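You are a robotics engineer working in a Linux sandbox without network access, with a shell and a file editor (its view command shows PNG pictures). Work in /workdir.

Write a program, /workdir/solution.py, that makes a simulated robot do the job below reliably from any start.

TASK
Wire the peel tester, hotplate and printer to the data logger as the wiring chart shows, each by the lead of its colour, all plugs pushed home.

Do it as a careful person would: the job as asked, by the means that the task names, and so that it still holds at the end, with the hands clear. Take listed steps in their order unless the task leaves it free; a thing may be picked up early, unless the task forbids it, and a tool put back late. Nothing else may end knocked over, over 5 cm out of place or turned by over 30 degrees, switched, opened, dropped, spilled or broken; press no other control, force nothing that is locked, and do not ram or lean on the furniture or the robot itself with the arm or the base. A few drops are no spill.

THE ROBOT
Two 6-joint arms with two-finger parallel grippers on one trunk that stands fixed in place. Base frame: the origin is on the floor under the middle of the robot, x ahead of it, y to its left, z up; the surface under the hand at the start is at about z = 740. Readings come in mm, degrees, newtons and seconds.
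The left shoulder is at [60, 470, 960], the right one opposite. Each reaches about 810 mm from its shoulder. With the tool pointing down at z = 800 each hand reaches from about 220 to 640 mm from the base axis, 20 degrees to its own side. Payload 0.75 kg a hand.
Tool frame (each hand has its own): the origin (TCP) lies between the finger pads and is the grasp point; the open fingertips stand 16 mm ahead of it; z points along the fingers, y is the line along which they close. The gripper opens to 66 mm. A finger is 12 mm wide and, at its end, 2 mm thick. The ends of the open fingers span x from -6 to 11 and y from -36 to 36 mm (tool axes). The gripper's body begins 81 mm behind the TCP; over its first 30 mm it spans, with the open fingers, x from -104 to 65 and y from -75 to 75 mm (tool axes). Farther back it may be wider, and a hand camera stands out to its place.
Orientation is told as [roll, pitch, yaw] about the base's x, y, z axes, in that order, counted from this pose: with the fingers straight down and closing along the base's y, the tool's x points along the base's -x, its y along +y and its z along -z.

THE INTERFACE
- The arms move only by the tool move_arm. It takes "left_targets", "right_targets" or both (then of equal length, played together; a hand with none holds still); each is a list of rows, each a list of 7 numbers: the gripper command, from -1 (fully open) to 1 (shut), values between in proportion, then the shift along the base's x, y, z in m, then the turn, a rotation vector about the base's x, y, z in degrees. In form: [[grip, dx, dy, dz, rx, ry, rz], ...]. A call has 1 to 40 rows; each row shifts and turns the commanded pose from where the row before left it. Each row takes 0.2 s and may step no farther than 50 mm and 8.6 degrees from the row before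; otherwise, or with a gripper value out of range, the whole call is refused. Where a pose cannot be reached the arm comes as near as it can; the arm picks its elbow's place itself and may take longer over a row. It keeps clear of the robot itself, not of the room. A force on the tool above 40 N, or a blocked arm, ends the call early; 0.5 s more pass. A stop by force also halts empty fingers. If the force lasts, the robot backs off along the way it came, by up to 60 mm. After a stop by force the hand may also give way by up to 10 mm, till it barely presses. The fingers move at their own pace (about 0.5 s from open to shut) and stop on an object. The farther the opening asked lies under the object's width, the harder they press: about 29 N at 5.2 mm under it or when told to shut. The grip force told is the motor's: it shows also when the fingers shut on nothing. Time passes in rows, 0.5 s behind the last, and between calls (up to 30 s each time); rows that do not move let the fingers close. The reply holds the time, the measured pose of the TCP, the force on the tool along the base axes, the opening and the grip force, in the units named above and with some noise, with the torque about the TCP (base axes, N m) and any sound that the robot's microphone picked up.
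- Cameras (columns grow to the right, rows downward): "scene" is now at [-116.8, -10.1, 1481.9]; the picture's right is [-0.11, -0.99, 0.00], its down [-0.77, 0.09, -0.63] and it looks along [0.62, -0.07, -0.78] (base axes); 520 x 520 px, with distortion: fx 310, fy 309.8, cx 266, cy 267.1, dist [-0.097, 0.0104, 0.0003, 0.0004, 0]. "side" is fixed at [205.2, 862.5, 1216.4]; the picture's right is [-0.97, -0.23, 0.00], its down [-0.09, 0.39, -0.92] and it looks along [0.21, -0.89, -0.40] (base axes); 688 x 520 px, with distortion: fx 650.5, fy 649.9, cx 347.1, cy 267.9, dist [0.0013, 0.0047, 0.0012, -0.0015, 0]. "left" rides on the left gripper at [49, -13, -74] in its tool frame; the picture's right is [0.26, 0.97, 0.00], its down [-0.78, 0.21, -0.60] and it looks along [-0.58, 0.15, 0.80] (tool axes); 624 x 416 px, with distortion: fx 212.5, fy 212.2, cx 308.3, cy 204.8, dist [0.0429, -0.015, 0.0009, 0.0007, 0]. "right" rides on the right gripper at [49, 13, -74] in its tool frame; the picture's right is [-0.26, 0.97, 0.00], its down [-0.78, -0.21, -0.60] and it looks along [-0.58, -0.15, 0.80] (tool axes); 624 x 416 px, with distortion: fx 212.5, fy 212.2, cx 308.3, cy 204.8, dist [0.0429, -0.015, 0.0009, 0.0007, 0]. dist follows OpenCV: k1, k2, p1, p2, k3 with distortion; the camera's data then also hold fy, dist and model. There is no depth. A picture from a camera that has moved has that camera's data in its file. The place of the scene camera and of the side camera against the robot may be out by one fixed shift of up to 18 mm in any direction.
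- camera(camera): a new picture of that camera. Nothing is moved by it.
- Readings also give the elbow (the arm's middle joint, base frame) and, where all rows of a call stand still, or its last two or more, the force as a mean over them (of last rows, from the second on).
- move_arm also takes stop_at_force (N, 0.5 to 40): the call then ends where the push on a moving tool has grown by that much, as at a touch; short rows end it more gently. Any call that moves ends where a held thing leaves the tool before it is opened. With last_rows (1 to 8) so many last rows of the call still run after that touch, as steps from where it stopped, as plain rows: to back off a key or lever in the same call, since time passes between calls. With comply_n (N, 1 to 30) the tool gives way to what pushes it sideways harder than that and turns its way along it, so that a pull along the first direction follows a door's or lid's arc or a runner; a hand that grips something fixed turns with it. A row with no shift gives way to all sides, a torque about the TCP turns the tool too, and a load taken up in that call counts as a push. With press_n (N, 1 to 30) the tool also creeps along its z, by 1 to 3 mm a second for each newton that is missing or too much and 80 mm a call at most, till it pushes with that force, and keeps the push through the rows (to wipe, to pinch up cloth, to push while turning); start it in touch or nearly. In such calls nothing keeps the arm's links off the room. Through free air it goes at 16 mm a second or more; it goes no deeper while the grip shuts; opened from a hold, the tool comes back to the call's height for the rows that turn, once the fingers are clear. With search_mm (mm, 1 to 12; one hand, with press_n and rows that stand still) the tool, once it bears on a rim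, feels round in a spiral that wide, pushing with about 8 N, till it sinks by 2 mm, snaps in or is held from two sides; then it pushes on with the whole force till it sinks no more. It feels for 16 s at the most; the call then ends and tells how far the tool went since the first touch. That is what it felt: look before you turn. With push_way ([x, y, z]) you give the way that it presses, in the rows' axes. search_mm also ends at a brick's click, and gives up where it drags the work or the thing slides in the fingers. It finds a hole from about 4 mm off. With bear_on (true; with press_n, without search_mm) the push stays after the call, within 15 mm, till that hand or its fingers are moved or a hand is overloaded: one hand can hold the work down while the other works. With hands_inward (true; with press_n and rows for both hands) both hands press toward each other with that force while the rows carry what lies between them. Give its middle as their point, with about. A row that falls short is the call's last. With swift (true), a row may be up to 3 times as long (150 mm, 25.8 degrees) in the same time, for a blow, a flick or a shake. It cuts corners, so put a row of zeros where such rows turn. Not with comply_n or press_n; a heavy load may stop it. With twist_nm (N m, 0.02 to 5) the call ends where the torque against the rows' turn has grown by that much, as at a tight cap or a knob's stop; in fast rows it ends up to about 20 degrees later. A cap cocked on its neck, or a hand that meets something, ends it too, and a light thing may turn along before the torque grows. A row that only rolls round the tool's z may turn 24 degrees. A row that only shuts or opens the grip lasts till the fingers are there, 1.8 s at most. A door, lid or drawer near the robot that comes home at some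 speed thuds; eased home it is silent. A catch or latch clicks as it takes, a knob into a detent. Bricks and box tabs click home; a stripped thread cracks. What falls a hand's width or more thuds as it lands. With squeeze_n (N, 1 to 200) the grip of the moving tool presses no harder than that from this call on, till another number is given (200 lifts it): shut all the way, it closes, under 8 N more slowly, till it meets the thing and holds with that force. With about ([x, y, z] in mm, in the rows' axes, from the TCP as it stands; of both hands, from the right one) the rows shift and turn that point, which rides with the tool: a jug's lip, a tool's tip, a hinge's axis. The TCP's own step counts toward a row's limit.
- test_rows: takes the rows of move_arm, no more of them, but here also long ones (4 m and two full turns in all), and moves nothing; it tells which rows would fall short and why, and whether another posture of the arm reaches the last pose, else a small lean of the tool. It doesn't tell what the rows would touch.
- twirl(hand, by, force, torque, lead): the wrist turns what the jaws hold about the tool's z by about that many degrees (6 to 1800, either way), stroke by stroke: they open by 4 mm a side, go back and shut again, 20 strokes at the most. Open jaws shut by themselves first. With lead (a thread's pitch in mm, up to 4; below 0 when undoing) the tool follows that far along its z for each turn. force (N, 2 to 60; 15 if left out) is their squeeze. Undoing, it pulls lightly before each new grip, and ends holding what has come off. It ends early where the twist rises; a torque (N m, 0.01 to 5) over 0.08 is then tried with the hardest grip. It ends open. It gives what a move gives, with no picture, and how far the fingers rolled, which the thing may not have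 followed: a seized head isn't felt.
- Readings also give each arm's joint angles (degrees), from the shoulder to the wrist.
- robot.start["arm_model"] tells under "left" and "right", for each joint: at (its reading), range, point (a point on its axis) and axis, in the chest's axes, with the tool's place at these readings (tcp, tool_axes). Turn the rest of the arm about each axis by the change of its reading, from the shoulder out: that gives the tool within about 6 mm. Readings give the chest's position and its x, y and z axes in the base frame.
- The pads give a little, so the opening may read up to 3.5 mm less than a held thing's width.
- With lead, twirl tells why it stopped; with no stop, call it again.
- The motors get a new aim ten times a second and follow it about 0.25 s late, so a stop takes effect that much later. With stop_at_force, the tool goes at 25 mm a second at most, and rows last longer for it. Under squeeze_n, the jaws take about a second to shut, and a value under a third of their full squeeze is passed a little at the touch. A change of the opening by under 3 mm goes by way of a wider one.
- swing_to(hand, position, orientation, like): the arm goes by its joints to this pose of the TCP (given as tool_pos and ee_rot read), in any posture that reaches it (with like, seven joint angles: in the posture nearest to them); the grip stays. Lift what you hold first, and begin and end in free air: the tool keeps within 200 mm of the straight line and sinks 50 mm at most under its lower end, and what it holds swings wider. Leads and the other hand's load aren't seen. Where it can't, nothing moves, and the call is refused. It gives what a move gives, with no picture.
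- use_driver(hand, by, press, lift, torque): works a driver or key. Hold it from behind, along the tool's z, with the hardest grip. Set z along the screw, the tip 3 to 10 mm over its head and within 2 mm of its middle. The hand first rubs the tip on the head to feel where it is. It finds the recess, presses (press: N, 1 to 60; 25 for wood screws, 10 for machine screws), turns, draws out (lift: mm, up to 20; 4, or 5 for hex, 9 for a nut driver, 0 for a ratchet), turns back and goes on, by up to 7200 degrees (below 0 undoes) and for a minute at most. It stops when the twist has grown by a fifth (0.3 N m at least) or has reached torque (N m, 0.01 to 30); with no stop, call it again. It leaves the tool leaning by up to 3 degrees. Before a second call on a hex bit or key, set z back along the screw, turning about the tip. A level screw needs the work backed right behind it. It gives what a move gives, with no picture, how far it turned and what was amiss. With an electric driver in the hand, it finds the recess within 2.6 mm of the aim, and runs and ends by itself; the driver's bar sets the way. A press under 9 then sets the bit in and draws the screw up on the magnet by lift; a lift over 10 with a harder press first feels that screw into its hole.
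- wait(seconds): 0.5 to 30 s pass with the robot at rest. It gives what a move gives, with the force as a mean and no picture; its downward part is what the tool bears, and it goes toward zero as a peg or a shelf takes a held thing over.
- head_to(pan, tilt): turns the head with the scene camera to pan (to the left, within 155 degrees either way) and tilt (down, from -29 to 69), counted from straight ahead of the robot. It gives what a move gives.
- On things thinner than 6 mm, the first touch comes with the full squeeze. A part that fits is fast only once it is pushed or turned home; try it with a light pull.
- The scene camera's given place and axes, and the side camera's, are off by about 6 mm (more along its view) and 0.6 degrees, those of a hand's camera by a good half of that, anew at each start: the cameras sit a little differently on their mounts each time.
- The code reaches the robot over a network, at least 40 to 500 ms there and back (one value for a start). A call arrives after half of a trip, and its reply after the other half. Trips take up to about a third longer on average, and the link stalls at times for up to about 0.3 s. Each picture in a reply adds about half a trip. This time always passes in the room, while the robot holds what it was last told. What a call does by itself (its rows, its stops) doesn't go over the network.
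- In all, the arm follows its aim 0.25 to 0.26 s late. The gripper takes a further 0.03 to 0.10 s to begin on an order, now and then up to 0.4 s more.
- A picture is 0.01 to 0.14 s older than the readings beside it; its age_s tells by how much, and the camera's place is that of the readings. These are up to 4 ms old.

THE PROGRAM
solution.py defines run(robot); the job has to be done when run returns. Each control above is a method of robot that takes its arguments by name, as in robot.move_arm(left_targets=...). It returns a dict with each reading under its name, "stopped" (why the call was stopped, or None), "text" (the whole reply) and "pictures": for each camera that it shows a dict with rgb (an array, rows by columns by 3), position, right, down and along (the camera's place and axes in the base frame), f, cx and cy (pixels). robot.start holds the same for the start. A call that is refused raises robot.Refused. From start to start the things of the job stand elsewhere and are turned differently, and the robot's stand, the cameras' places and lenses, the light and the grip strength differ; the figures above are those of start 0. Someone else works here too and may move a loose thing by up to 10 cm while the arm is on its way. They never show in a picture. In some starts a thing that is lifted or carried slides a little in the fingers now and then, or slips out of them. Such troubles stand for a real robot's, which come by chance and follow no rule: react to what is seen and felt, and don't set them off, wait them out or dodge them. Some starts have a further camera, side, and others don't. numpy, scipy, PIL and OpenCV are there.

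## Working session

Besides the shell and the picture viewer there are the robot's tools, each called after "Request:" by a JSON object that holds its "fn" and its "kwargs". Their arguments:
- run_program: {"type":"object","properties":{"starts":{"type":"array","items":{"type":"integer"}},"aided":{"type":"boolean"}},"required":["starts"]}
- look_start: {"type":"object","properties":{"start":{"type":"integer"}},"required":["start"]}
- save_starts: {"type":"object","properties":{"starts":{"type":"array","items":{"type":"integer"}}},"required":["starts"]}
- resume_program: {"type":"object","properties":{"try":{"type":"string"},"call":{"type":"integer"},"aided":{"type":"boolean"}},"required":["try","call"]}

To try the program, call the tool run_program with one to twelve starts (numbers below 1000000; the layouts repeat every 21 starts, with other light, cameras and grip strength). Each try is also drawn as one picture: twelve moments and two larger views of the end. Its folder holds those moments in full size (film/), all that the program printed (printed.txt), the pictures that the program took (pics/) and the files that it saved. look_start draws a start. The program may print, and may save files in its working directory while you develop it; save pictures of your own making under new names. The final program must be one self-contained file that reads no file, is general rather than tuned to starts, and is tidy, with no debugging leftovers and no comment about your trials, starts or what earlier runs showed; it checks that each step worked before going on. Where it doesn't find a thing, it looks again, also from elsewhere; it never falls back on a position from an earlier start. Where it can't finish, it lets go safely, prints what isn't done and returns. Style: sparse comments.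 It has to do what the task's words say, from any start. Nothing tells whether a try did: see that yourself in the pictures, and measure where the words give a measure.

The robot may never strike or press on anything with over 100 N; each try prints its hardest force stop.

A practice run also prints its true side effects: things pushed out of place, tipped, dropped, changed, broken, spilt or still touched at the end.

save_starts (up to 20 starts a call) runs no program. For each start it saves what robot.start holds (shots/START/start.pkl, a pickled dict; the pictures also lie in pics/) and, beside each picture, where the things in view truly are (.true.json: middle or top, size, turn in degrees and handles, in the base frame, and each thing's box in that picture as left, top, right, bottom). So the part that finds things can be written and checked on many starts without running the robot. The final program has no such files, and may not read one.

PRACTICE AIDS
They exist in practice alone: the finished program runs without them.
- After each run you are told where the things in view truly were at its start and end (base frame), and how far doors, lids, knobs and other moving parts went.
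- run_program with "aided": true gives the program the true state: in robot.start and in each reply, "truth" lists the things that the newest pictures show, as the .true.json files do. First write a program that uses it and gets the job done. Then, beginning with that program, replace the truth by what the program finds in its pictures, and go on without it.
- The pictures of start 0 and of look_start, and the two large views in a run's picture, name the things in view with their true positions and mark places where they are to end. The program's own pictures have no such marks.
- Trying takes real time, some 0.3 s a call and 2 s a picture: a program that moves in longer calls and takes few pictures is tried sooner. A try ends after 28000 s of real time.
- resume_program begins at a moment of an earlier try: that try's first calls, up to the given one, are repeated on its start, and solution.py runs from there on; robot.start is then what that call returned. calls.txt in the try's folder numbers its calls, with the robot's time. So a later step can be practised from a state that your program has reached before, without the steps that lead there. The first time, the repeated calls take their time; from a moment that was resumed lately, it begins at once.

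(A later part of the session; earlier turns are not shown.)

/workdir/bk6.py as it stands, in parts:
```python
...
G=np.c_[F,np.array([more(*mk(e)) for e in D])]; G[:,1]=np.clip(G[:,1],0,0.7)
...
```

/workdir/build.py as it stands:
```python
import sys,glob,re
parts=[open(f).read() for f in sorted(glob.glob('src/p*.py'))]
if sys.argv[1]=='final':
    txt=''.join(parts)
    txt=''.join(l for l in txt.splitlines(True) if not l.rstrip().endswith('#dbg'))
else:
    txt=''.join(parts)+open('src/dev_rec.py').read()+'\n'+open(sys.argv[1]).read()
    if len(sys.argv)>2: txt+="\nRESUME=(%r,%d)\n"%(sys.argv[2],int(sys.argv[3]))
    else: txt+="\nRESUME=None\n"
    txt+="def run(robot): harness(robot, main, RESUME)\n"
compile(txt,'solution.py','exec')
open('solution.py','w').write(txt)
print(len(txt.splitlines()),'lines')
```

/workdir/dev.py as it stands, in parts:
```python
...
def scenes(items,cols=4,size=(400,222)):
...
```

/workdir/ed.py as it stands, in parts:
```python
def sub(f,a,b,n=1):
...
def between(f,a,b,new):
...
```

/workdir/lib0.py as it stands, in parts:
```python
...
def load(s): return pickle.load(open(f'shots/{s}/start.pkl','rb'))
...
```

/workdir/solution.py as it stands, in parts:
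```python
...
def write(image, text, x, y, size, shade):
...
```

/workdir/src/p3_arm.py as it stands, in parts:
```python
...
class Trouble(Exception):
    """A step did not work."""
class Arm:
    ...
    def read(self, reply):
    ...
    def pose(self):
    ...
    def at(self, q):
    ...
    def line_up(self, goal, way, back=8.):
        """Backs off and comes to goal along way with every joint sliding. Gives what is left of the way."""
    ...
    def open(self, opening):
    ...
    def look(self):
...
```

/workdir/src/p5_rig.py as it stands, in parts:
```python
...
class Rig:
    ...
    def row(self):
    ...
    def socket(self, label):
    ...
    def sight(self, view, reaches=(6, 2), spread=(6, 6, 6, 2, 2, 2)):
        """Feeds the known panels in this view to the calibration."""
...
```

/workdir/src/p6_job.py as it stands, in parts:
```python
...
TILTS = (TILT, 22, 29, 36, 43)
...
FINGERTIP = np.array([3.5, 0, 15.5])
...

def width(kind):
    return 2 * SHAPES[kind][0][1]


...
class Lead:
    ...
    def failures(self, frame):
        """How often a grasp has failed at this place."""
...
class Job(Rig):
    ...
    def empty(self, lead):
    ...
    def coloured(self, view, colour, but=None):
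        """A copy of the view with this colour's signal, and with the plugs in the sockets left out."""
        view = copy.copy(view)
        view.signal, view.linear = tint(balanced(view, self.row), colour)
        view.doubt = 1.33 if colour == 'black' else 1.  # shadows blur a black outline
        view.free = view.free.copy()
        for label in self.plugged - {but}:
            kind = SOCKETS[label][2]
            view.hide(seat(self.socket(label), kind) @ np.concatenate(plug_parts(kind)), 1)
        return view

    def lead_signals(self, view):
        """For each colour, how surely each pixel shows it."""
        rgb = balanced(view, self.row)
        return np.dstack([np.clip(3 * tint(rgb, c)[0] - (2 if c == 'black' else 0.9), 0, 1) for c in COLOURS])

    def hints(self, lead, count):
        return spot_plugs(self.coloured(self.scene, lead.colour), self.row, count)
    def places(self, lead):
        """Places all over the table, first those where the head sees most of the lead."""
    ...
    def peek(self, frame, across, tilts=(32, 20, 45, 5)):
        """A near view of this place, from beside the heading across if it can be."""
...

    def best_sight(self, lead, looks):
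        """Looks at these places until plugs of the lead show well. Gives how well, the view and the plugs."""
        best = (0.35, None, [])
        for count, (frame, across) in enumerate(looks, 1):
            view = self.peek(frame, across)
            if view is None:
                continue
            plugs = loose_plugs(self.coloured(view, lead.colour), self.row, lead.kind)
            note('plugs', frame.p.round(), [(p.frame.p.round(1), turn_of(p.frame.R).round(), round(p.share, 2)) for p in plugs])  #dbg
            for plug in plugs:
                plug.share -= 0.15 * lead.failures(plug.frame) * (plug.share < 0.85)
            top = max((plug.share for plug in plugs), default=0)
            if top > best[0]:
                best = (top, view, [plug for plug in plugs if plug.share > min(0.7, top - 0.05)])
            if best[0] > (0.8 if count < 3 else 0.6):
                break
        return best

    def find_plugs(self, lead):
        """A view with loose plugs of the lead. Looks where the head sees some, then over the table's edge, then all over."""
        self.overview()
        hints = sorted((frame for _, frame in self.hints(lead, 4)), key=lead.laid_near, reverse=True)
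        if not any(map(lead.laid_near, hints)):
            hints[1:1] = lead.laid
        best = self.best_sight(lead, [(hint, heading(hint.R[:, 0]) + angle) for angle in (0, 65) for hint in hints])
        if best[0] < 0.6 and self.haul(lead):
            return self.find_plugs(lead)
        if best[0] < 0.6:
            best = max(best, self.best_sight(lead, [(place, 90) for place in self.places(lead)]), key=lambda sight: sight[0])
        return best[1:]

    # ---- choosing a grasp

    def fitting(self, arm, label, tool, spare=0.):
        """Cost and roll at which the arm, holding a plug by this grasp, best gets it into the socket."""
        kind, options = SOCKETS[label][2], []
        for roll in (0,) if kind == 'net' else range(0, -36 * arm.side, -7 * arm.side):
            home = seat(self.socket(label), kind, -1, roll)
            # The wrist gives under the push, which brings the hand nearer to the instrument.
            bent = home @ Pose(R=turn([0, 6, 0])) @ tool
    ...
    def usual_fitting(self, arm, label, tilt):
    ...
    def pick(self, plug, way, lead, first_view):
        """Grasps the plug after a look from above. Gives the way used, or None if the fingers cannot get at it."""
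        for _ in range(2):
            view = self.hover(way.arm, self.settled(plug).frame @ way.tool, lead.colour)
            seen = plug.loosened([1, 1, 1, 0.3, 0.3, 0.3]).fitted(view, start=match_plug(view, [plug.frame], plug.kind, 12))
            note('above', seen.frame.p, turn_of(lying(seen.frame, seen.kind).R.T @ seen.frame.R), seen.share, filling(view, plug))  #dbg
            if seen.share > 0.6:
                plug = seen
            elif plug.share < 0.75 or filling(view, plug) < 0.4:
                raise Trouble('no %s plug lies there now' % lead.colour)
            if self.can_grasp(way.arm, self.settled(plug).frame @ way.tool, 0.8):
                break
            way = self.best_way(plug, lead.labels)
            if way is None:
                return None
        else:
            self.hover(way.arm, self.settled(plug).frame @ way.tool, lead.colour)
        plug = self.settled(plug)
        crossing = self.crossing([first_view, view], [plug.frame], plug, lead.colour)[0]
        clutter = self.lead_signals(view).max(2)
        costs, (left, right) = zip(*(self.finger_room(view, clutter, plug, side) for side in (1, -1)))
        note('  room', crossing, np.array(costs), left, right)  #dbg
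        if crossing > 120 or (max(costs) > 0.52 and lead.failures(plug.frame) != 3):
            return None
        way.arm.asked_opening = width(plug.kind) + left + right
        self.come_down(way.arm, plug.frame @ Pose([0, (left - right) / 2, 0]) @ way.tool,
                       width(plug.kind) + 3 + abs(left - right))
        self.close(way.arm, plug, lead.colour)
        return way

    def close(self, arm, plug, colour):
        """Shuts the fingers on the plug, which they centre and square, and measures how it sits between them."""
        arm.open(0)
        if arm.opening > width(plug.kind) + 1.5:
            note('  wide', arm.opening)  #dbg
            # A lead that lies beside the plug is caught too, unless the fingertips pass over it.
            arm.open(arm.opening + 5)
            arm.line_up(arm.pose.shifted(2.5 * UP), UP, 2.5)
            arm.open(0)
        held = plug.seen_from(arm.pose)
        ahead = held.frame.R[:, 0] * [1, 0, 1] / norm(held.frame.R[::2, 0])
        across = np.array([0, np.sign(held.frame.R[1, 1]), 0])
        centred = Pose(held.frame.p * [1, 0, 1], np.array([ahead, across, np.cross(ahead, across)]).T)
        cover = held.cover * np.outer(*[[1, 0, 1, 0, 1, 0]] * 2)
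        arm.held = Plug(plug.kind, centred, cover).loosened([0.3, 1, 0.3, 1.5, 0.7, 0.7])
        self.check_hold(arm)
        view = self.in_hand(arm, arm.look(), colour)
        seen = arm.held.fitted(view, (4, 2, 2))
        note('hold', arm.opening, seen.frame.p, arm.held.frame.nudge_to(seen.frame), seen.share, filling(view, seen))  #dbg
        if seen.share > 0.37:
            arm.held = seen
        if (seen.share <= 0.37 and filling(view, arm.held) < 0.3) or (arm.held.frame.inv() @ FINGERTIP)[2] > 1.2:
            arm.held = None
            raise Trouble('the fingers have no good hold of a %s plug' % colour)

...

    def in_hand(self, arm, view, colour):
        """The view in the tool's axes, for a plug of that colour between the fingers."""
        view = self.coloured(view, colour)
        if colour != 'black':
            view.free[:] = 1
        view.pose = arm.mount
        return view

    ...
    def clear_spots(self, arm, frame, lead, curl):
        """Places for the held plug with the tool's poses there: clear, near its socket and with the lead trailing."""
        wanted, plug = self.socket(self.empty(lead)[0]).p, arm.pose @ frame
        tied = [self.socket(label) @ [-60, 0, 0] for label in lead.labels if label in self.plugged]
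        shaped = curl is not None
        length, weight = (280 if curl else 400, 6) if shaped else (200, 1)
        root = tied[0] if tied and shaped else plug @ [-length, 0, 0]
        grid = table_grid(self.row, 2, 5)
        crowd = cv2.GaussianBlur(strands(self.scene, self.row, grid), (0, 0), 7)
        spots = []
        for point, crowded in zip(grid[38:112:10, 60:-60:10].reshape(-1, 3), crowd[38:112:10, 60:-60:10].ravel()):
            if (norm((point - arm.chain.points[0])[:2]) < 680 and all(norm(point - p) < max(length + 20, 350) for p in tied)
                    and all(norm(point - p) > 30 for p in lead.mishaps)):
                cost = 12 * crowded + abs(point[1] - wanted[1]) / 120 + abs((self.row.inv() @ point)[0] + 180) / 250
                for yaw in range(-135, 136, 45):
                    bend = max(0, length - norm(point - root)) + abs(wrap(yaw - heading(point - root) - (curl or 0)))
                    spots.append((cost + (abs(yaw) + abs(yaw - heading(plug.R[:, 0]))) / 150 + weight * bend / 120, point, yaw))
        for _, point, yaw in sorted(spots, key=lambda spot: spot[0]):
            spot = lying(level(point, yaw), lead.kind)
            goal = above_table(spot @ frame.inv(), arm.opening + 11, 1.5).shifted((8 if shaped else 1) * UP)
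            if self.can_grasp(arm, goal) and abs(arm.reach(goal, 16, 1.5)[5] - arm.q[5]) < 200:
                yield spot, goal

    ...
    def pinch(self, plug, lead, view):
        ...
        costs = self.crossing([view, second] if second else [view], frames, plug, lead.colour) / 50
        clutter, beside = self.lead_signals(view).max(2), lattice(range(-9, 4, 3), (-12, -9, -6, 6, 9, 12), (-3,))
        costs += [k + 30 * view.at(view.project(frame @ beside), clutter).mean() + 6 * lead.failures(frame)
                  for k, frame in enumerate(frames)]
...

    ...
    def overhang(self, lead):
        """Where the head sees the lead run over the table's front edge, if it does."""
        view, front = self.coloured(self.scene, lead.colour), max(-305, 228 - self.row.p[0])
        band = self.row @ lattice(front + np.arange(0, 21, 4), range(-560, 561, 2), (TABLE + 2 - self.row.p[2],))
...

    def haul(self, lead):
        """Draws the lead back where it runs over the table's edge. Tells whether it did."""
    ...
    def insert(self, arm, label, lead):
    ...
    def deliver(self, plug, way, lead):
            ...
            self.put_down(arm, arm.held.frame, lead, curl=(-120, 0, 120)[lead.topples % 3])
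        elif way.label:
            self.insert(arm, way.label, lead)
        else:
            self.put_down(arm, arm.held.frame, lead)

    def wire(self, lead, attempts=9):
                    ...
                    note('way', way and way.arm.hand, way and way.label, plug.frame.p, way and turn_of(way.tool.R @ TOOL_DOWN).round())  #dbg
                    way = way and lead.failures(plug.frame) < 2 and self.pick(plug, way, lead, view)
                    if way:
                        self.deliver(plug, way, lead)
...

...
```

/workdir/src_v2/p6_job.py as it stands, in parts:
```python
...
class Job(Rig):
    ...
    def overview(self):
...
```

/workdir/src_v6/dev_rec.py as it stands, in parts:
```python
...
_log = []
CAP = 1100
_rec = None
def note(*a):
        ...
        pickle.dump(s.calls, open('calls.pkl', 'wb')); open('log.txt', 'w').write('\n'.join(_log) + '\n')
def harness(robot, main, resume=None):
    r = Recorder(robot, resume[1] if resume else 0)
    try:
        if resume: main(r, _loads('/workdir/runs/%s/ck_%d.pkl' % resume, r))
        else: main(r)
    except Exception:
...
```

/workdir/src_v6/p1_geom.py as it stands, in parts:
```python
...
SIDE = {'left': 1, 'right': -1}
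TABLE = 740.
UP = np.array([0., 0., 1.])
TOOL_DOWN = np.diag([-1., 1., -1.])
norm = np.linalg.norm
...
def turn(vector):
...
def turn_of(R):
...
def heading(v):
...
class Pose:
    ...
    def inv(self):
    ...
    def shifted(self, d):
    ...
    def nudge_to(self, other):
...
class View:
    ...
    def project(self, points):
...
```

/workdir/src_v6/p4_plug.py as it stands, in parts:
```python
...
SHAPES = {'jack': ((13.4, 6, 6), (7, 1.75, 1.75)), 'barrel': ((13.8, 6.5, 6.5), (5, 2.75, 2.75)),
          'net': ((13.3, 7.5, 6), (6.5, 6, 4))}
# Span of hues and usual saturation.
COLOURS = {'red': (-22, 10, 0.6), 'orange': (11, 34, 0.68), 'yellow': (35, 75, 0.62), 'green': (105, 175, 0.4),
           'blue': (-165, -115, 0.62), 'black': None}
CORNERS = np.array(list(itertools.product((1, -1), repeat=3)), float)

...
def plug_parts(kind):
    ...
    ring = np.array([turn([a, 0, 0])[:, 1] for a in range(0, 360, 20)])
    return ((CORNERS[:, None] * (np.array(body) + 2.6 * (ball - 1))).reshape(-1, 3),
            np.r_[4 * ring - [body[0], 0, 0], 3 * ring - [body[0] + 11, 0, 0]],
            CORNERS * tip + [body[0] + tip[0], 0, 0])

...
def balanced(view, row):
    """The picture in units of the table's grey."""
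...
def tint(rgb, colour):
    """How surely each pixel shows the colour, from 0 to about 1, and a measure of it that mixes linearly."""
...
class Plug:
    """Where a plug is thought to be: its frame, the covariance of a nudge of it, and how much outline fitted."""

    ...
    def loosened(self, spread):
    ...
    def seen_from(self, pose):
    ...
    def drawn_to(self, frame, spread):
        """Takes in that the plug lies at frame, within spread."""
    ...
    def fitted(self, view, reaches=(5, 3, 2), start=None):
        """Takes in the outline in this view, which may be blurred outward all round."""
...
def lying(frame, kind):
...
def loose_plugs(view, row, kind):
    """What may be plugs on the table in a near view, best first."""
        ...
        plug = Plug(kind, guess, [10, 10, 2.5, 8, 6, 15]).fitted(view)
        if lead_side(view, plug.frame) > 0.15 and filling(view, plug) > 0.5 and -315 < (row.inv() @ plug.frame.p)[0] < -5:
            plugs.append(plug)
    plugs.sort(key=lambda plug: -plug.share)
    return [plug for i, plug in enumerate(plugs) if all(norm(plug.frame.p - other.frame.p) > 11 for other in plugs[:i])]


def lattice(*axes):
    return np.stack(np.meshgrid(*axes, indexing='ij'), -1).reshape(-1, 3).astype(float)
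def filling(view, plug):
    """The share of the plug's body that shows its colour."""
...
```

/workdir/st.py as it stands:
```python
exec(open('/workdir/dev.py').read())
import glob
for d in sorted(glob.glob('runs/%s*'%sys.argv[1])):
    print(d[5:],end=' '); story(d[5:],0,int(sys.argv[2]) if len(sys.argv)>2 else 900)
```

View /workdir/v/a.png

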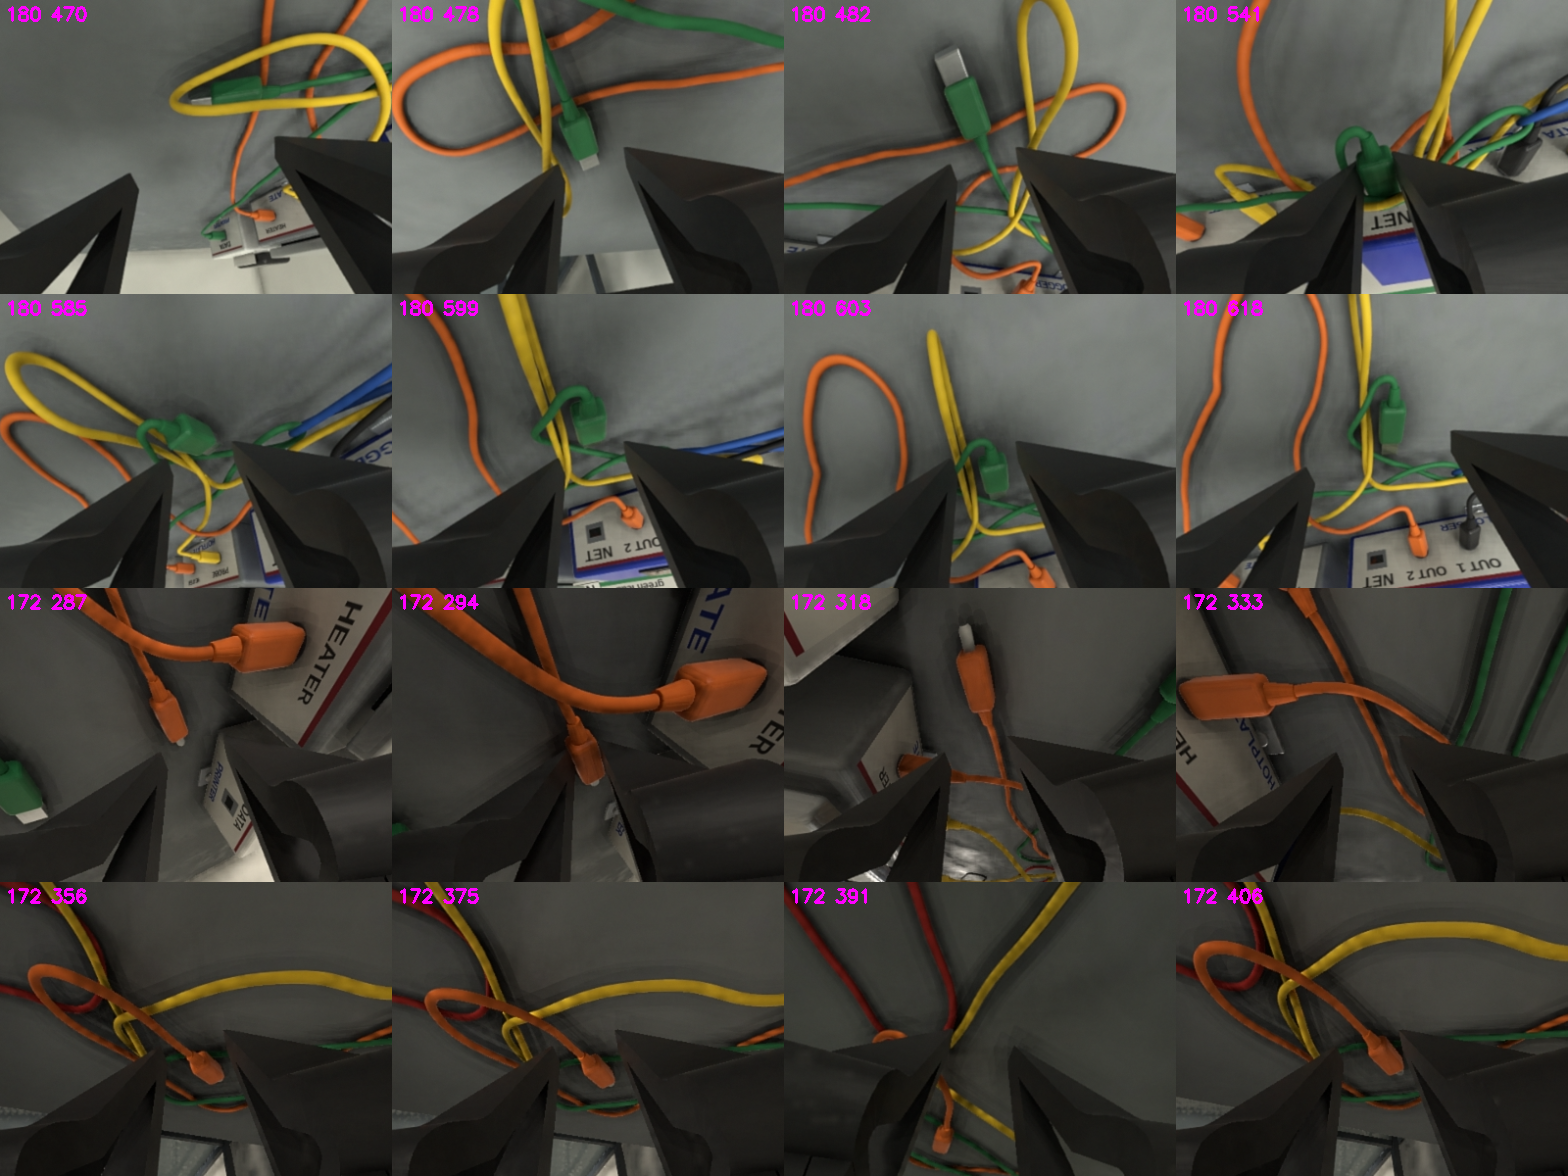

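```bash
cd /workdir && f(){ echo "== $1"; ./lg $1 | awk -F'[][]' "\$2>=$2 && \$2<=$3" | grep "hold\|slip\|push\|above" | sed 's/push left//; s/push right//; s/False/F/' | cut -c1-110; }; f 026_start170 626 752; f 026_start187 509 626; f 026_start173 363 423; f 026_start169 106 160; f 026_start187 312 380
```

```text
== 026_start170
[632] above [414.5 177.13 746.58] [-0.45 -0.52 -0. ] 0.84 1.00
[637] hold 11.10 [-0.97 0.37 15.72] [-0.17 0.37 0.16 -0.23 -0.58 1.26] 0.70 1.00
[640] slip? [4.55 0.08] [-0.58 1.53 -7.35] 0.95
[651]  CH 2 0 F [-2.77 0.33 1.11] [ 0.98 -0.18 -1.5 ] -21 72.38 11.00
[662]  CH 2 1 F [-3.18 1.34 0.06] [ 1.36 -0.19 -2.45] -21 72.45 10.90
[673]  CH 2 2 F [-2.8 0.17 -0.77] [ 1.12 -0.87 -2.55] -21 72.79 10.90
[676] slip? [ 1.49 -1. ] [-1.51 1.05 -3.13] 0.94
[687]  CH 2 3 F [-4.47 3.92 -1.53] [ 0.66 -2.08 1.02] -21 73.17 10.90
[697]  CH 2 4 F [-3.84 3.31 2.1 ] [0.45 0.14 0.29] -21 74.08 10.90
[708]  CH 2 5 F [-3.81 -2.42 0.66] [ 0.48 -8.29 2.6 ] -21 72.11 10.90
[711] slip? [ 1.35 -0.59] [-1.47 1.13 -2.27] 0.91
[722]  CH 2 6 F [-4.76 2.11 -3.08] [ 1.08 -0. -3.75] -21 72.41 10.90
[732]  CH 2 7 F [-2.82 4.91 1.01] [0.58 1.38 0.56] -21 74.97 10.90
[742]  CH 2 8 F [-2.16 5.06 0.1 ] [ 0.16 4.66 -4.89] -21 75.34 10.90
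== 026_start187
[516] above [317.9 -43.59 750.64] [14.08 30.74 -3.89] 0.50 0.77
[520] hold 12.20 [-1.89 0.84 5.67] [-1. 0.84 4.71 0.85 -3.54 -1.08] 0.49 0.99
[524] slip? [ 9. 17.52] [8.97 0.48 3.4 ] 0.66
[534]  OUT 2 0 F [-2.99 0.04 -0.08] [ 0.61 1.56 -1.72] 21 77.90 12.10
[544]  OUT 2 1 F [-2.11 -0.5 1.2 ] [ 1.9 1.75 -0.35] 21 77.80 12.00
[555]  OUT 2 2 F [-3.06 -1.31 -0.83] [ 2.54 2.63 -1.98] 21 77.67 12.00
[558] slip? [ 0.33 -4.7 ] [-4.47 1.6 -3.24] 0.48
[568]  OUT 2 3 F [-4.25 -1.67 -0.3 ] [-1.19 1.72 -1.19] 21 74.31 12.00
[577]  OUT 2 4 F [-3.63 -0.61 2.15] [-1.7 1.5 0.22] 21 75.21 12.10
[587]  OUT 2 5 F [-3.98 1.32 0.77] [-0.3 3.38 -2.44] 21 73.58 12.30
[590] slip? [3.36 2.24] [ 1.16 0.39 -3.93] 0.43
[600]  OUT 2 6 F [-3.38 -0.98 -2.52] [-0.47 2.79 -2.55] 21 73.49 12.20
[609]  OUT 2 7 F [-3.29 -3.61 1.71] [-3.05 0.96 0.88] 21 75.20 12.20
[618]  OUT 2 8 F [-3.52 -2.89 -0.35] [-2.07 1.27 -0.79] 21 75.48 12.20
== 026_start173
[369] above [ 376.44 -153.75 746.83] [ 1.45 0.27 -0. ] 1 1.00
[373] hold 11.60 [-1.89 1.34 13.68] [ 0.01 1.34 -0.3 -0.33 -0.09 0.16] 0.36 0.87
[376] slip? [-14.19 -19.72] [-7.93 -3.23 -2.01] 0.98
[394]  HEATER 0 F [-2.96 -0.81 0.5 ] [ 9.83 -0.81 -2.14] 0 93.54 11.60
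[413]  HEATER 1 F [-2.7 -1.29 1.37] [10.45 -0.83 -1.61] 0 94.13 11.60
== 026_start169
[116] above [274.23 249.63 747.14] [ 8.62 2.62 -0.2 ] 0.38 0.96
[121] hold 11.90 [-1.58 -0.61 13.87] [-0.07 -0.61 -0.2 -0.02 -0.04 0.23] 0.27 1.00
[124] slip? [-0.82 1.75] [ 1.17 -0.9 3.95] 0.15
[135]  MOTOR 0 F [-3.42 0.28 0.01] [ 1.13 -1.27 -1.61] 0 85.62 11.80
[152]  MOTOR 1 F [-3.01 1.07 2.04] [ 6.49 -0.04 1.49] 0 84.12 11.80
== 026_start187
[314] above [320.28 0.02 744.62] [-2.23 4.83 0.09] 0.29 0.84
[318] hold 12.20 [-1.25 0. 12.84] [0. 0. 0. 0. 0. 0.] 0.00 0.90
[321] slip? [0. 0.] [0. 0. 0.] 0.00
[347]  OUT 1 0 F [-3.05 -1.05 0.56] [21.04 7.53 3.24] 28 66.44 10.90
[376]  OUT 1 1 F [-2.86 -0.03 1.15] [20.32 7.27 1.27] 28 66.76 10.80
```

```bash
cd /workdir && python3 - <<'EOF'
import glob,re
rows=[]
for f in sorted(glob.glob('runs/02[3-6]*/log.txt')):
    col=None;cur=None
    for l in open(f):
        m=re.match(r'\[(\d+)\] +(\S+) ?(.*)',l)
        if not m: continue
        k,t=m[2],m[3]
        if k=='checkpoint' and t.split() and t.split()[0]!='insert':
            if cur: rows.append(cur)
            cur=None; col=t.split()[0]
        if k=='hold':
            w=t.replace('[',' ').replace(']',' ').split(); cur=dict(run=f[5:17],n=int(m[1]),col=col,op=float(w[0]),z=float(w[3]),share=float(w[-2]),fill=float(w[-1]),pushes=0,ok=False,slip=[])
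        if k=='push' and cur: cur['pushes']+=1; cur['ok']='True' in t
        if k=='slip?' and cur: cur['slip'].append(float(t.split()[-1]))
for r in rows:
    if r['pushes'] and (not r['ok'] or r['pushes']>2): print(*r.values())
for c in 'black red orange yellow green blue'.split():
    R=[r for r in rows if r['col']==c and r['pushes']]; print(c,len(R),'first',sum(r['ok'] and r['pushes']==1 for r in R),'ok',sum(r['ok'] for r in R))
print(sorted((r['share'],r['pushes']*(1 if r['ok'] else -1)) for r in rows if r['col']=='black' and r['pushes'])[:40])
EOF
python3 -c "
exec(open('bk6.py').read().split('def fit')[0])
m=G[:,0]+0.7*np.clip(G[:,9],-0.5,0.3)-0.4*np.maximum(G[:,16]-1.5,0)
for t in (0.35,0.45,0.55,0.6,0.68,0.75,0.85): print(t,int(np.sum((m>t)&(y==1))),int(np.sum((m>t)&(y==0))),'|',int(np.sum((G[:,0]>t)&(y==1))),int(np.sum((G[:,0]>t)&(y==0))))"
```

```text
024_start133 75 black 11.7 12.97 0.18 1.0 9 False [0.42, 0.32, 0.27]
024_start135 600 red 10.9 9.85 0.73 1.0 5 True [0.78, 0.87]
024_start137 460 yellow 11.0 12.65 1.0 1.0 5 True [1.0, 1.0]
024_start143 348 red 10.9 13.89 0.91 1.0 4 True [0.75, 0.75]
025_start156 61 yellow 11.0 13.56 0.77 0.94 9 False [0.83, 0.9, 0.89]
025_start156 177 yellow 10.9 12.63 0.86 1.0 4 True [0.8, 0.8]
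025_start160 909 green 12.1 12.35 0.64 1.0 9 False [0.64, 0.62, 0.6]
025_start161 557 black 11.9 14.27 0.0 0.74 9 False [0.34, 0.42, 0.41]
025_start162 130 blue 10.9 17.46 0.54 1.0 4 True [0.53, 0.49]
025_start164 134 blue 11.1 13.89 0.74 1.0 2 False [0.93]
025_start164 463 yellow 11.1 14.3 0.84 1.0 7 True [0.92, 0.85, 0.9]
025_start165 334 yellow 11.0 15.71 0.77 1.0 3 True [0.65]
026_start169 121 black 11.9 13.87 0.27 1.0 2 False [0.15]
026_start170 485 yellow 11.1 13.92 1.0 1.0 4 True [0.92, 0.97]
026_start170 637 red 11.1 15.72 0.7 1.0 9 False [0.95, 0.94, 0.91]
026_start170 766 red 10.6 14.83 0.87 0.97 4 True [0.88, 0.85]
026_start173 373 orange 11.6 13.68 0.36 0.87 2 False [0.98]
026_start173 674 red 10.9 13.87 0.95 1.0 3 True [0.79]
026_start180 504 green 15.3 15.05 0.9 1.0 5 False [0.74, 0.85]
026_start187 221 black 12.6 13.76 0.25 0.92 3 True [0.34]
026_start187 318 black 12.2 12.84 0.0 0.9 2 False [0.0]
026_start187 520 orange 12.2 5.67 0.49 0.99 9 False [0.66, 0.48, 0.43]
black 50 first 43 ok 46
red 49 first 41 ok 48
orange 50 first 48 ok 48
yellow 46 first 31 ok 45
green 49 first 46 ok 47
blue 49 first 34 ok 48
[(0.0, -9), (0.0, -2), (0.0, 1), (0.0, 1), (0.0, 1), (0.1, 1), (0.14, 1), (0.15, 1), (0.16, 1), (0.18, -9), (0.18, 1), (0.18, 1), (0.19, 1), (0.22, 1), (0.22, 1), (0.22, 1), (0.23, 1), (0.24, 1), (0.25, 1), (0.25, 3), (0.26, 1), (0.26, 1), (0.27, -2), (0.28, 1), (0.28, 1), (0.28, 1), (0.29, 1), (0.31, 1), (0.32, 1), (0.32, 1), (0.32, 1), (0.33, 1), (0.33, 1), (0.34, 1), (0.35, 1), (0.35, 1), (0.38, 1), (0.38, 1), (0.38, 2), (0.38, 2)]
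0.35 142 158 | 142 588
0.45 138 67 | 139 420
0.55 131 19 | 134 222
0.6 128 15 | 128 146
0.68 115 6 | 114 65
0.75 110 4 | 99 26
0.85 99 2 | 83 8
```

```bash
cd /workdir && cp -r src src_v7 && cat ed.py && cat > edit12.py <<'EOF'
from ed import *
# plugs on edge
sub('p4_',"""          'net': ((13.3, 7.5, 6), (6.5, 6, 4))}
""","""          'net': ((13.3, 7.5, 6), (6.5, 6, 4))}
# A twist in its lead can stand a square plug on one edge, so that the fingers get it across the corners.
EDGED = {kind: kind + ' on edge' for kind in ('jack', 'barrel')}
SHAPES.update({edged: SHAPES[kind] for kind, edged in EDGED.items()})
""")
sub('p4_',"""    return ((CORNERS[:, None] * (np.array(body) + 2.6 * (ball - 1))).reshape(-1, 3),
""","""    roll = turn([45 * (kind in EDGED.values()), 0, 0])
    return ((CORNERS[:, None] * (np.array(body) + 2.6 * (ball - 1))).reshape(-1, 3) @ roll,
""")
sub('p4_','''its frame, the covariance of a nudge of it, and how much outline fitted."""''','''its frame, the covariance of a nudge of it, and how well it showed."""''')
sub('p4_',"""(row.inv() @ plug.frame.p)[0] < -5:
            plugs.append(plug)
""","""(row.inv() @ plug.frame.p)[0] < -5:
            # A knot of lead can have a plug's outline, the more so from afar, but it has no bright tip.
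            tip = view.at(view.project(plug.frame @ lattice(range(14, 25), range(-4, 5), (-2, 0, 2))), view.shine)
            plug.share += 0.7 * np.clip(np.log(np.percentile(tip, 90) + 0.05), -0.5, 0.3)
            plug.share -= max(0, norm(plug.frame.p - view.pose.p) - 150) / 250
            plugs.append(plug)
""")
sub('p6',"""        view.signal, view.linear = tint(balanced(view, self.row), colour)
""","""        rgb = balanced(view, self.row)
        view.signal, view.linear = tint(rgb, colour)
        view.shine = rgb.min(2) if colour == 'black' else np.ones_like(view.signal)
""")
sub('p6',"""def width(kind):
    return 2 * SHAPES[kind][0][1]
""","""def width(kind):
    return 2 * SHAPES[kind][0][1] * (1.35 if kind in EDGED.values() else 1)
""")
between('p6',"    def best_sight(","    # ---- choosing a grasp",'''    def best_sight(self, lead, looks):
        """Looks at these places, and again at what shows beside them, until plugs of the lead show well.
        Gives how well, the view and the plugs."""
        best, done = (0.35, None, []), []
        while looks and len(done) < 40 and best[0] < (0.8 if len(done) < 3 else 0.66):
            (frame, across), *looks = looks
            done.append(frame.p)
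            view = self.peek(frame, across)
            plugs = loose_plugs(self.coloured(view, lead.colour), self.row, lead.kind) if view else []
            note('plugs', frame.p.round(), [(p.frame.p.round(1), turn_of(p.frame.R).round(), round(p.share, 2)) for p in plugs])  #dbg
            if not plugs:
                continue
            for plug in plugs:
                plug.share -= 0.15 * lead.failures(plug.frame) * (plug.share < 0.85)
            top = max(plugs, key=lambda plug: plug.share)
            if top.share > best[0]:
                best = (top.share, view, [plug for plug in plugs if plug.share > min(0.7, top.share - 0.05)])
            if top.share > 0.35 and all(norm(top.frame.p - p) > 25 for p in done):
                looks.insert(0, (top.frame, heading(top.frame.R[:, 0])))
        return best

    def find_plugs(self, lead):
        """A view with loose plugs of the lead. Looks where the head sees some, then over the table's edge, then all over."""
        self.overview()
        hints = sorted((frame for _, frame in self.hints(lead, 8)), key=lead.laid_near, reverse=True)
        if not any(map(lead.laid_near, hints)):
            hints[1:1] = lead.laid
        hints = [hint for i, hint in enumerate(hints) if all(norm(hint.p - other.p) > 35 for other in hints[:i])][:4]
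        best = self.best_sight(lead, [(hint, heading(hint.R[:, 0]) + angle) for angle in (0, 65) for hint in hints])
        if best[0] < 0.6 and self.haul(lead):
            return self.find_plugs(lead)
        if best[0] < 0.6:
            best = max(best, self.best_sight(lead, [(place, 90) for place in self.places(lead)]), key=lambda sight: sight[0])
        return best[1:]

''')
sub('p6',"""        if crossing > 120 or (max(costs) > 0.52 and lead.failures(plug.frame) != 3):
""","""        if (crossing > 120 or max(costs) > 0.52) and lead.failures(plug.frame) < 2:
""")
sub('p6',"""        self.close(way.arm, plug, lead.colour)
""","""        self.close(way.arm, plug, lead.colour, max(costs) < 0.2)
""")
between('p6',"    def close(","    def in_hand(",'''    def close(self, arm, plug, colour, alone):
        """Shuts the fingers on the plug, which they centre and square, and measures how it sits between them."""
        arm.open(0)
        kind, edged = plug.kind, alone and plug.kind in EDGED and arm.opening > width(plug.kind) + 1.5
        if edged:
            kind = EDGED[kind]
            plug = plug.drawn_to(lying(plug.frame, kind).shifted(2.5 * UP), [1e3, 1e3, 0.7, 1e3, 1e3, 1e3])
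            note('  edged', arm.opening)  #dbg
        elif arm.opening > width(kind) + 1.5:
            note('  wide', arm.opening)  #dbg
            # A lead that lies beside the plug is caught too, unless the fingertips pass over it.
            arm.open(arm.opening + 5)
            arm.line_up(arm.pose.shifted(2.5 * UP), UP, 2.5)
            arm.open(0)
        held = plug.seen_from(arm.pose)
        ahead = held.frame.R[:, 0] * [1, 0, 1] / norm(held.frame.R[::2, 0])
        across = np.array([0, np.sign(held.frame.R[1, 1]), 0])
        centred = Pose(held.frame.p * [1, 0, 1], np.array([ahead, across, np.cross(ahead, across)]).T)
        cover = held.cover * np.outer(*[[1, 0, 1, 0, 1, 0]] * 2)
        spread = [0.5, 1, 1.5, 10, 2, 0.7] if edged else [0.3, 1, 0.3, 1.5, 0.7, 0.7]
        arm.held = Plug(kind, centred, cover).loosened(spread)
        self.check_hold(arm)
        view = self.in_hand(arm, arm.look(), colour)
        seen = arm.held.fitted(view, (4, 2, 2))
        note('hold', arm.opening, seen.frame.p, arm.held.frame.nudge_to(seen.frame), seen.share, filling(view, seen))  #dbg
        if seen.share > 0.37:
            arm.held = seen
        elif filling(view, arm.held) < 0.3:
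            arm.held = None
            raise Trouble('the fingers have no %s plug' % colour)

    @staticmethod
    def check_hold(arm):
        if not 8.5 < arm.opening < width(arm.held.kind) + 2.5:
            arm.held = None
            raise Trouble('the fingers are %.1f mm apart, not on a plug' % arm.opening)
        for kind, edged in EDGED.items():
            if arm.held.kind == edged and arm.opening < width(kind) + 0.5:
                arm.held.kind = kind

''')
sub('p6',"""        elif way.label:
            self.insert(arm, way.label, lead)
""","""        elif way.label and (arm.held.frame.inv() @ FINGERTIP)[2] < 1.2:
            self.insert(arm, way.label, lead)
""")
sub('p6',"""        wanted, plug = self.socket(self.empty(lead)[0]).p, arm.pose @ frame
""","""        plug, label = arm.pose @ frame, self.empty(lead)[0]
        wanted = plug.p if any(self.usual_fitting(arm, label, tilt)[0] < 7 for tilt in TILTS) else self.socket(label).p
""")
sub('p6',"""                    and all(norm(point - p) > 30 for p in lead.mishaps)):""","""                    and point[0] > FRONT + 65 and all(norm(point - p) > 30 for p in lead.mishaps)):""")
sub('p6',"max(-305, 228 - self.row.p[0])","max(-305, FRONT + 6 - self.row.p[0])")
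sub('p1',"TABLE = 740.\n","TABLE, FRONT = 740., 222.  # the table's height and its front edge\n")
sub('p6',"""        clutter, beside = self.lead_signals(view).max(2), lattice(""","""        if second:
            # Where the lead arches, the second view shows none at the place on the table.
            second, strip = self.coloured(second, lead.colour), lattice(range(-8, 1, 2), range(-3, 4, 2), (-3,))
            costs += [15 * (second.at(second.project(frame @ strip), second.signal).mean() < 0.2) for frame in frames]
        clutter, beside = self.lead_signals(view).max(2), lattice(""")
sub('p6',"""                    way = way and lead.failures(plug.frame) < 2 and self.pick(plug, way, lead, view)
""","""                    way = way and lead.failures(plug.frame) in (0, 1, 3, 5, 8) and self.pick(plug, way, lead, view)
""")
EOF
python3 edit12.py && python3 build.py e7.py 026_start170 97; grep -n "slip?" src/p6_job.py
```

```text
def sub(f,a,b,n=1):
    f='src/'+[x for x in __import__('os').listdir('src') if x.startswith(f)][0]
    s=open(f).read(); assert s.count(a)>=1,(f,a); open(f,'w').write(s.replace(a,b) if n==0 else s.replace(a,b,n))
def between(f,a,b,new):
    f='src/'+[x for x in __import__('os').listdir('src') if x.startswith(f)][0]
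    s=open(f).read(); i=s.index(a); j=s.index(b,i+1) if b else len(s); open(f,'w').write(s[:i]+new+s[j:])
1916 lines
487:        note('  slip?', moved, before.frame.nudge_to(after.frame)[::2], after.share)  #dbg
```

```bash
cd /workdir && python3 - <<'EOF'
s=open('build.py').read()
s=s.replace('''    if len(sys.argv)>2: txt+="\\nRESUME=(%r,%d)\\n"%(sys.argv[2],int(sys.argv[3]))
''','''    if len(sys.argv)>2:
        import pickle
        R={}
        for a in sys.argv[2:]:
            run,ck,more=a.split(':'); c=pickle.load(open('runs/%s/calls.pkl'%run,'rb'))[int(ck)][2]
            R[round(c['clock'],1)]=(run,int(ck),int(more))
        txt+="\\nRESUME=%r\\n"%R
''')
open('build.py','w').write(s)
s=open('src/dev_rec.py').read()
s=s.replace('''def harness(robot, main, resume=None):
''','''def harness(robot, main, resume=None):
    global CAP
    if resume:
        *resume, more = resume[min(resume, key=lambda t: abs(t - robot.start['clock']))]; resume = tuple(resume); CAP = resume[1] + more
''').replace('CAP = 1100','CAP = 1500')
open('src/dev_rec.py','w').write(s)
EOF
python3 build.py e7.py 026_start170:97:60 026_start173:102:60 026_start187:409:100 026_start170:846:200; tail -2 solution.py
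```

```text
RESUME=('026_start170',97)
def run(robot): harness(robot, main, RESUME)Traceback (most recent call last):
  File "/workdir/build.py", line 13, in <module>
    R[round(c['clock'],1)]=(run,int(ck),int(more))
            ~^^^^^^^^^
KeyError: 'clock'
```

Request:
{"fn": "resume_program", "kwargs": {"try": "026_start170", "call": 97}}

```text
start 170: the program ran to its end; ended at 2253 s after 1003 calls; force stops 0; side effects: none; picture: runs/027_start170/film.png
truly, at the start (base frame, mm): red lead middle [411.0, 200.0, 744.0]; red plug middle [446.0, 347.0, 746.0], turned -14.0 degrees; red plug middle [483.0, 333.0, 746.0], turned -24.0 degrees; blue lead middle [370.0, -330.0, 742.0]; blue plug middle [357.0, -463.0, 746.0], turned 154.0 degrees; blue plug middle [393.0, -481.0, 746.0], turned 154.0 degrees; black lead middle [497.0, 70.0, 742.0]; black plug middle [452.0, 206.0, 746.0], turned 24.0 degrees; black plug middle [488.0, 222.0, 746.0], turned 24.0 degrees; yellow lead middle [340.0, 137.0, 744.0]; yellow plug middle [316.0, 286.0, 746.0], turned 3.0 degrees; yellow plug middle [353.0, 287.0, 746.0], turned -5.0 degrees; orange lead middle [459.0, -136.0, 742.0]; orange plug middle [423.0, -273.0, 747.0], turned 157.0 degrees; orange plug middle [460.0, -288.0, 746.0], turned 157.0 degrees; green lead middle [392.0, -247.0, 742.0]
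truly, at the end (base frame, mm): red lead middle [398.0, -50.0, 757.0]; red plug middle [523.0, 13.0, 776.0], turned -90.0 degrees; red plug middle [357.0, 108.0, 746.0], turned 1.0 degrees; blue lead middle [412.0, 128.0, 765.0]; blue plug middle [523.0, 55.0, 776.0], turned -90.0 degrees; blue plug middle [523.0, 220.0, 776.0], turned -89.0 degrees; black lead middle [437.0, 40.0, 754.0]; black plug middle [520.0, 159.0, 776.0], turned -88.0 degrees; black plug middle [520.0, -70.0, 776.0], turned 131.0 degrees; yellow lead middle [433.0, -139.0, 766.0]; yellow plug middle [523.0, -29.0, 776.0], turned -89.0 degrees; yellow plug middle [523.0, -248.0, 776.0], turned -91.0 degrees; orange lead middle [387.0, -193.0, 752.0]; orange plug middle [521.0, -312.0, 776.0], turned -90.0 degrees; orange plug middle [521.0, -113.0, 776.0], turned -90.0 degrees; green lead middle [398.0, -299.0, 754.0]
^^^^^^^^^^^^^^^^^^^^^
RuntimeError: cap
```

Request:
{"fn": "resume_program", "kwargs": {"try": "026_start173", "call": 102}}

```text
start 173: the program ran to its end; ended at 2557 s after 1003 calls; force stops 107, the hardest at 69 N; side effects: none; picture: runs/028_start173/film.png
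truly, at the start (base frame, mm): red lead middle [332.0, 238.0, 742.0]; red plug middle [325.0, 390.0, 746.0], turned -5.0 degrees; red plug middle [365.0, 386.0, 746.0], turned -5.0 degrees; blue lead middle [297.0, -247.0, 742.0]; blue plug middle [363.0, -384.0, 746.0], turned -147.0 degrees; blue plug middle [396.0, -362.0, 746.0], turned -147.0 degrees; black lead middle [410.0, 172.0, 743.0]; black plug middle [408.0, 336.0, 746.0], turned -11.0 degrees; black plug middle [446.0, 297.0, 746.0], turned 12.0 degrees; yellow lead middle [244.0, 279.0, 742.0]; yellow plug middle [235.0, 431.0, 746.0], turned -4.0 degrees; yellow plug middle [275.0, 428.0, 746.0], turned -4.0 degrees; orange lead middle [401.0, -8.0, 743.0]; orange plug middle [376.0, -155.0, 746.0], turned 179.0 degrees; orange plug middle [416.0, -156.0, 746.0], turned 179.0 degrees; green lead middle [352.0, -138.0, 742.0]
truly, at the end (base frame, mm): red lead middle [327.0, 213.0, 742.0]; red plug middle [347.0, 366.0, 746.0], turned -11.0 degrees; red plug middle [376.0, 350.0, 746.0], turned -27.0 degrees; blue lead middle [196.0, -26.0, 738.0]; blue plug middle [333.0, -51.0, 749.0], turned 90.0 degrees; blue plug middle [343.0, 20.0, 746.0], turned 108.0 degrees; black lead middle [374.0, 85.0, 758.0]; black plug middle [470.0, 259.0, 776.0], turned -87.0 degrees; black plug middle [337.0, -65.0, 754.0], turned -78.0 degrees; yellow lead middle [241.0, 254.0, 743.0]; yellow plug middle [235.0, 430.0, 746.0], turned 2.0 degrees; yellow plug middle [355.0, 343.0, 746.0], turned -17.0 degrees; orange lead middle [355.0, -29.0, 744.0]; orange plug middle [223.0, -137.0, 747.0], turned 154.0 degrees; orange plug middle [266.0, -82.0, 747.0], turned 113.0 degrees; green lead middle [271.0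, -120.0, 747.0]
^^^^^^^^^^^^^^^^^^^^^
RuntimeError: cap
```

```bash
cd /workdir; python3 st.py 027 1300; ./lg 027 | awk -F'[][]' '$2>=97 && $2<=135' | cut -c1-150; python3 -c "
import pickle
c=pickle.load(open('runs/026_start170/calls.pkl','rb')); print(c[97][0],list(c[97][2].keys())); print(c[96][2]['text'][:200])"; head -c 600 runs/026_start170/calls.txt
```

```text
027_start170 | 97 bla l IN:OUT1(4) | 177 blu r IN:CH1 | 213 blu r> put | 231 blu l IN:TRAVEL | 261 ora r IN:OUT2 | 296 ora r IN:HEATER | 326 gre r IN:NET | 358 gre r IN:DATA | 391 yel l IN:CH3(4) | 470 yel l> put | 485 yel r IN:PROBE | 523 red l IN:CH2(6) | 632 red l> T:no_red_plug_lies_there_now | 689 red l T:no_red_plug_lies_there_now | 780 red | 859 che missing ['LOAD'] | 883 red | 964 che missing ['LOAD'] | 988 red l pinch7/3.3 put | 1088 red l
[97] order ['black', 'blue', 'orange', 'green', 'yellow', 'red']
[97] checkpoint black ['OUT 1']
[101] plugs [386. 4. 747.] [([386.2, 6.7, 747.2], [ -4., -1., -137.], 0.93)), ([395.3, 39.9, 745.9], [ 1., 2., -60.], 0.35)), ([424.1, 149.2, 746.7], 
[101] way left OUT 1 [386.17 6.71 747.17] [ 0. -29. 0.]
[103] above [387.08 4.85 747.42] [-6.09 2.82 0.15] 0.72 1.00
[103] room 0 [0. 0.] 7 7
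[106] down [ 0.63 -1.53 1.33] 27.00 0.00 [-6. 5.7 4.6]
[107] edged 16.90
[108] hold 16.90 [-2.21 0.34 10.88] [ 0.09 0.34 1.61 -3.32 -0.56 0.02] 0.50 1.00
[111] slip? [0.47 3.13] [1.15 0.35 2.8 ] 0.52
[111] socket 4 [-0.03 -0.2 -0.49]
[111] checkpoint insert OUT 1
[121] shove 5 False 6.34 8.00 [-8.3 8.9 2.3]
[122] push left OUT 1 0 False [-4.51 -0.36 0.47] [ 1.77 -1.65 -2.98] -35 53.11 16.80
[131] shove 4 False 3.12 8.00 [-5. 4.8 0.9]
[132] push left OUT 1 1 False [-3.51 3.8 -2.5 ] [-0.71 -0.79 -1.29] -35 55.90 16.90
move_arm ['stopped', 'text', 'clock', 'left_tool_pos', 'left_ee_rot', 'left_contact_force', 'left_moment', 'left_opening', 'left_gripper_force', 'left_joint angles', 'left_elbow', 'right_tool_pos', 'right_ee_rot', 'right_contact_force', 'right_moment', 'right_opening', 'right_gripper_force', 'right_joint angles', 'right_elbow', "left joints allow a turn about the tool's z of", 'chest position', 'chest axes', 'head pan, tilt', 'pictures']
clock: 186.8
left_tool_pos: [325.9, -79.4, 762.0]
left_ee_rot: [5.3, -18.0, -51.3]
left_contact_force: [0.5, -1.0, 2.3]
left_mean force: [-0.39, 0.88, 1.74]
left_moment: [0.11, 0.05, 0.0]
left_opening
1 4.4 s move_arm
2 6.5 s move_arm
3 6.6 s camera
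4 11.2 s move_arm
5 11.3 s camera
6 18.2 s move_arm
7 18.4 s camera
8 21.4 s move_arm
9 21.5 s camera
10 25.3 s move_arm
11 25.4 s camera
12 29.6 s move_arm
13 29.7 s camera
14 33.3 s move_arm
15 33.5 s camera
16 36.1 s move_arm
17 36.3 s camera
18 39.1 s move_arm
19 39.3 s camera
20 44.5 s move_arm
21 49.0 s move_arm
22 49.2 s camera
23 52.1 s move_arm
24 52.3 s camera
25 55.1 s move_arm
26 55.3 s camera
27 59.5 s move_arm
28 59.6 s camera
29 64.2 s move_arm
30 64.3 s camera
31 67.1 s move_arm
32 67.3 s camera
33 69.6 s move_arm
34 69.8 s camer
```

```bash
cd /workdir && python3 - <<'EOF'
s=open('build.py').read()
s=s.replace("c=pickle.load(open('runs/%s/calls.pkl'%run,'rb'))[int(ck)][2]","C=pickle.load(open('runs/%s/calls.pkl'%run,'rb')); c=[C[k][2] for k in C if k<=int(ck) and 'clock' in C[k][2]][-1]")
open('build.py','w').write(s)
EOF
./lg 027 | awk -F'[][]' '$2>=632 && $2<=700' | cut -c1-170; python3 -c "
exec(open('dev.py').read())
scenes([('027',[525,634,691,885,990,1090])],3,(522,290))"
```

```text
[632] checkpoint red ['LOAD']
[636] plugs [ 395. -140. 747.] [([ 419. , -116.3, 745. ], [ 1., -1., -25.], 0.37))]
[638] plugs [ 419. -116. 745.] [([ 366.7, -101.2, 745.2], [ 0., -11., -74.], 0.22))]
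[640] plugs [393. -36. 747.] [([ 393.1, -171.8, 745. ], [ -1., 9., 121.], 0.02))]
[643] plugs [497. 16. 747.] [([406.8, 111. , 746.2], [ 2., 6., -90.], 0.31)), ([499.6, 26.9, 745.4], [ 2., 1., 173.], 0.18))]
[646] plugs [373. -78. 747.] []
[648] plugs [ 395. -140. 747.] []
[650] plugs [393. -36. 747.] [([398.4, -35.3, 745. ], [ -9., -3., -134.], 0.37)), ([407.8, 119. , 745.6], [-2., -1., 83.], 0.2))]
[653] plugs [497. 16. 747.] []
[656] plugs [373. -78. 747.] []
[656] overhang 0.0009833372 [ 240.34 -424.35 742. ]
[659] plugs [461. 18. 746.] [([501.4, 10.8, 746. ], [ 0., 0., 177.], -0.04)), ([424.6, -17.5, 745.2], [ 1., 1., -149.], -0.28))]
[662] plugs [ 361. -122. 746.] []
[665] plugs [361. 18. 746.] [([396.6, -54.4, 745.1], [ -3., 0., -125.], 0.2)), ([391.6, 27.6, 746.3], [ 2., -1., 97.], 0.01))]
[668] plugs [ 461. -122. 746.] []
[671] plugs [361. 158. 746.] [([406.3, 117.9, 745.7], [ 4., -1., 82.], 0.29))]
[673] plugs [461. 158. 746.] []
[676] plugs [ 261. -122. 746.] []
[679] plugs [261. 18. 746.] [([406.4, 119.5, 745.4], [ 3., 1., 83.], 0.29))]
[682] plugs [ 362. -262. 746.] [([410.4, -92. , 745.7], [ -11., -17., -177.], -0.3))]
[684] plugs [ 462. -262. 746.] []
[687] plugs [261. 158. 746.] [([407.8, 120.2, 745. ], [ 25., -5., 131.], 0.69))]
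[687] way left None [407.85 120.22 744.96] [ 23. -0. 178.]
[689] above [414.2 118.38 740.97] [ 6.36 -19.12 1.07] 0.14 0.85
[689] TROUBLE no red plug lies there now
[689] checkpoint red ['LOAD']
[693] plugs [ 391. -140. 747.] []
[695] plugs [373. -98. 747.] []
[697] plugs [395. -28. 747.] []
[700] plugs [497. 18. 747.] [([406.7, 121.1, 744.7], [-4., 3., 85.], 0.62))]
```

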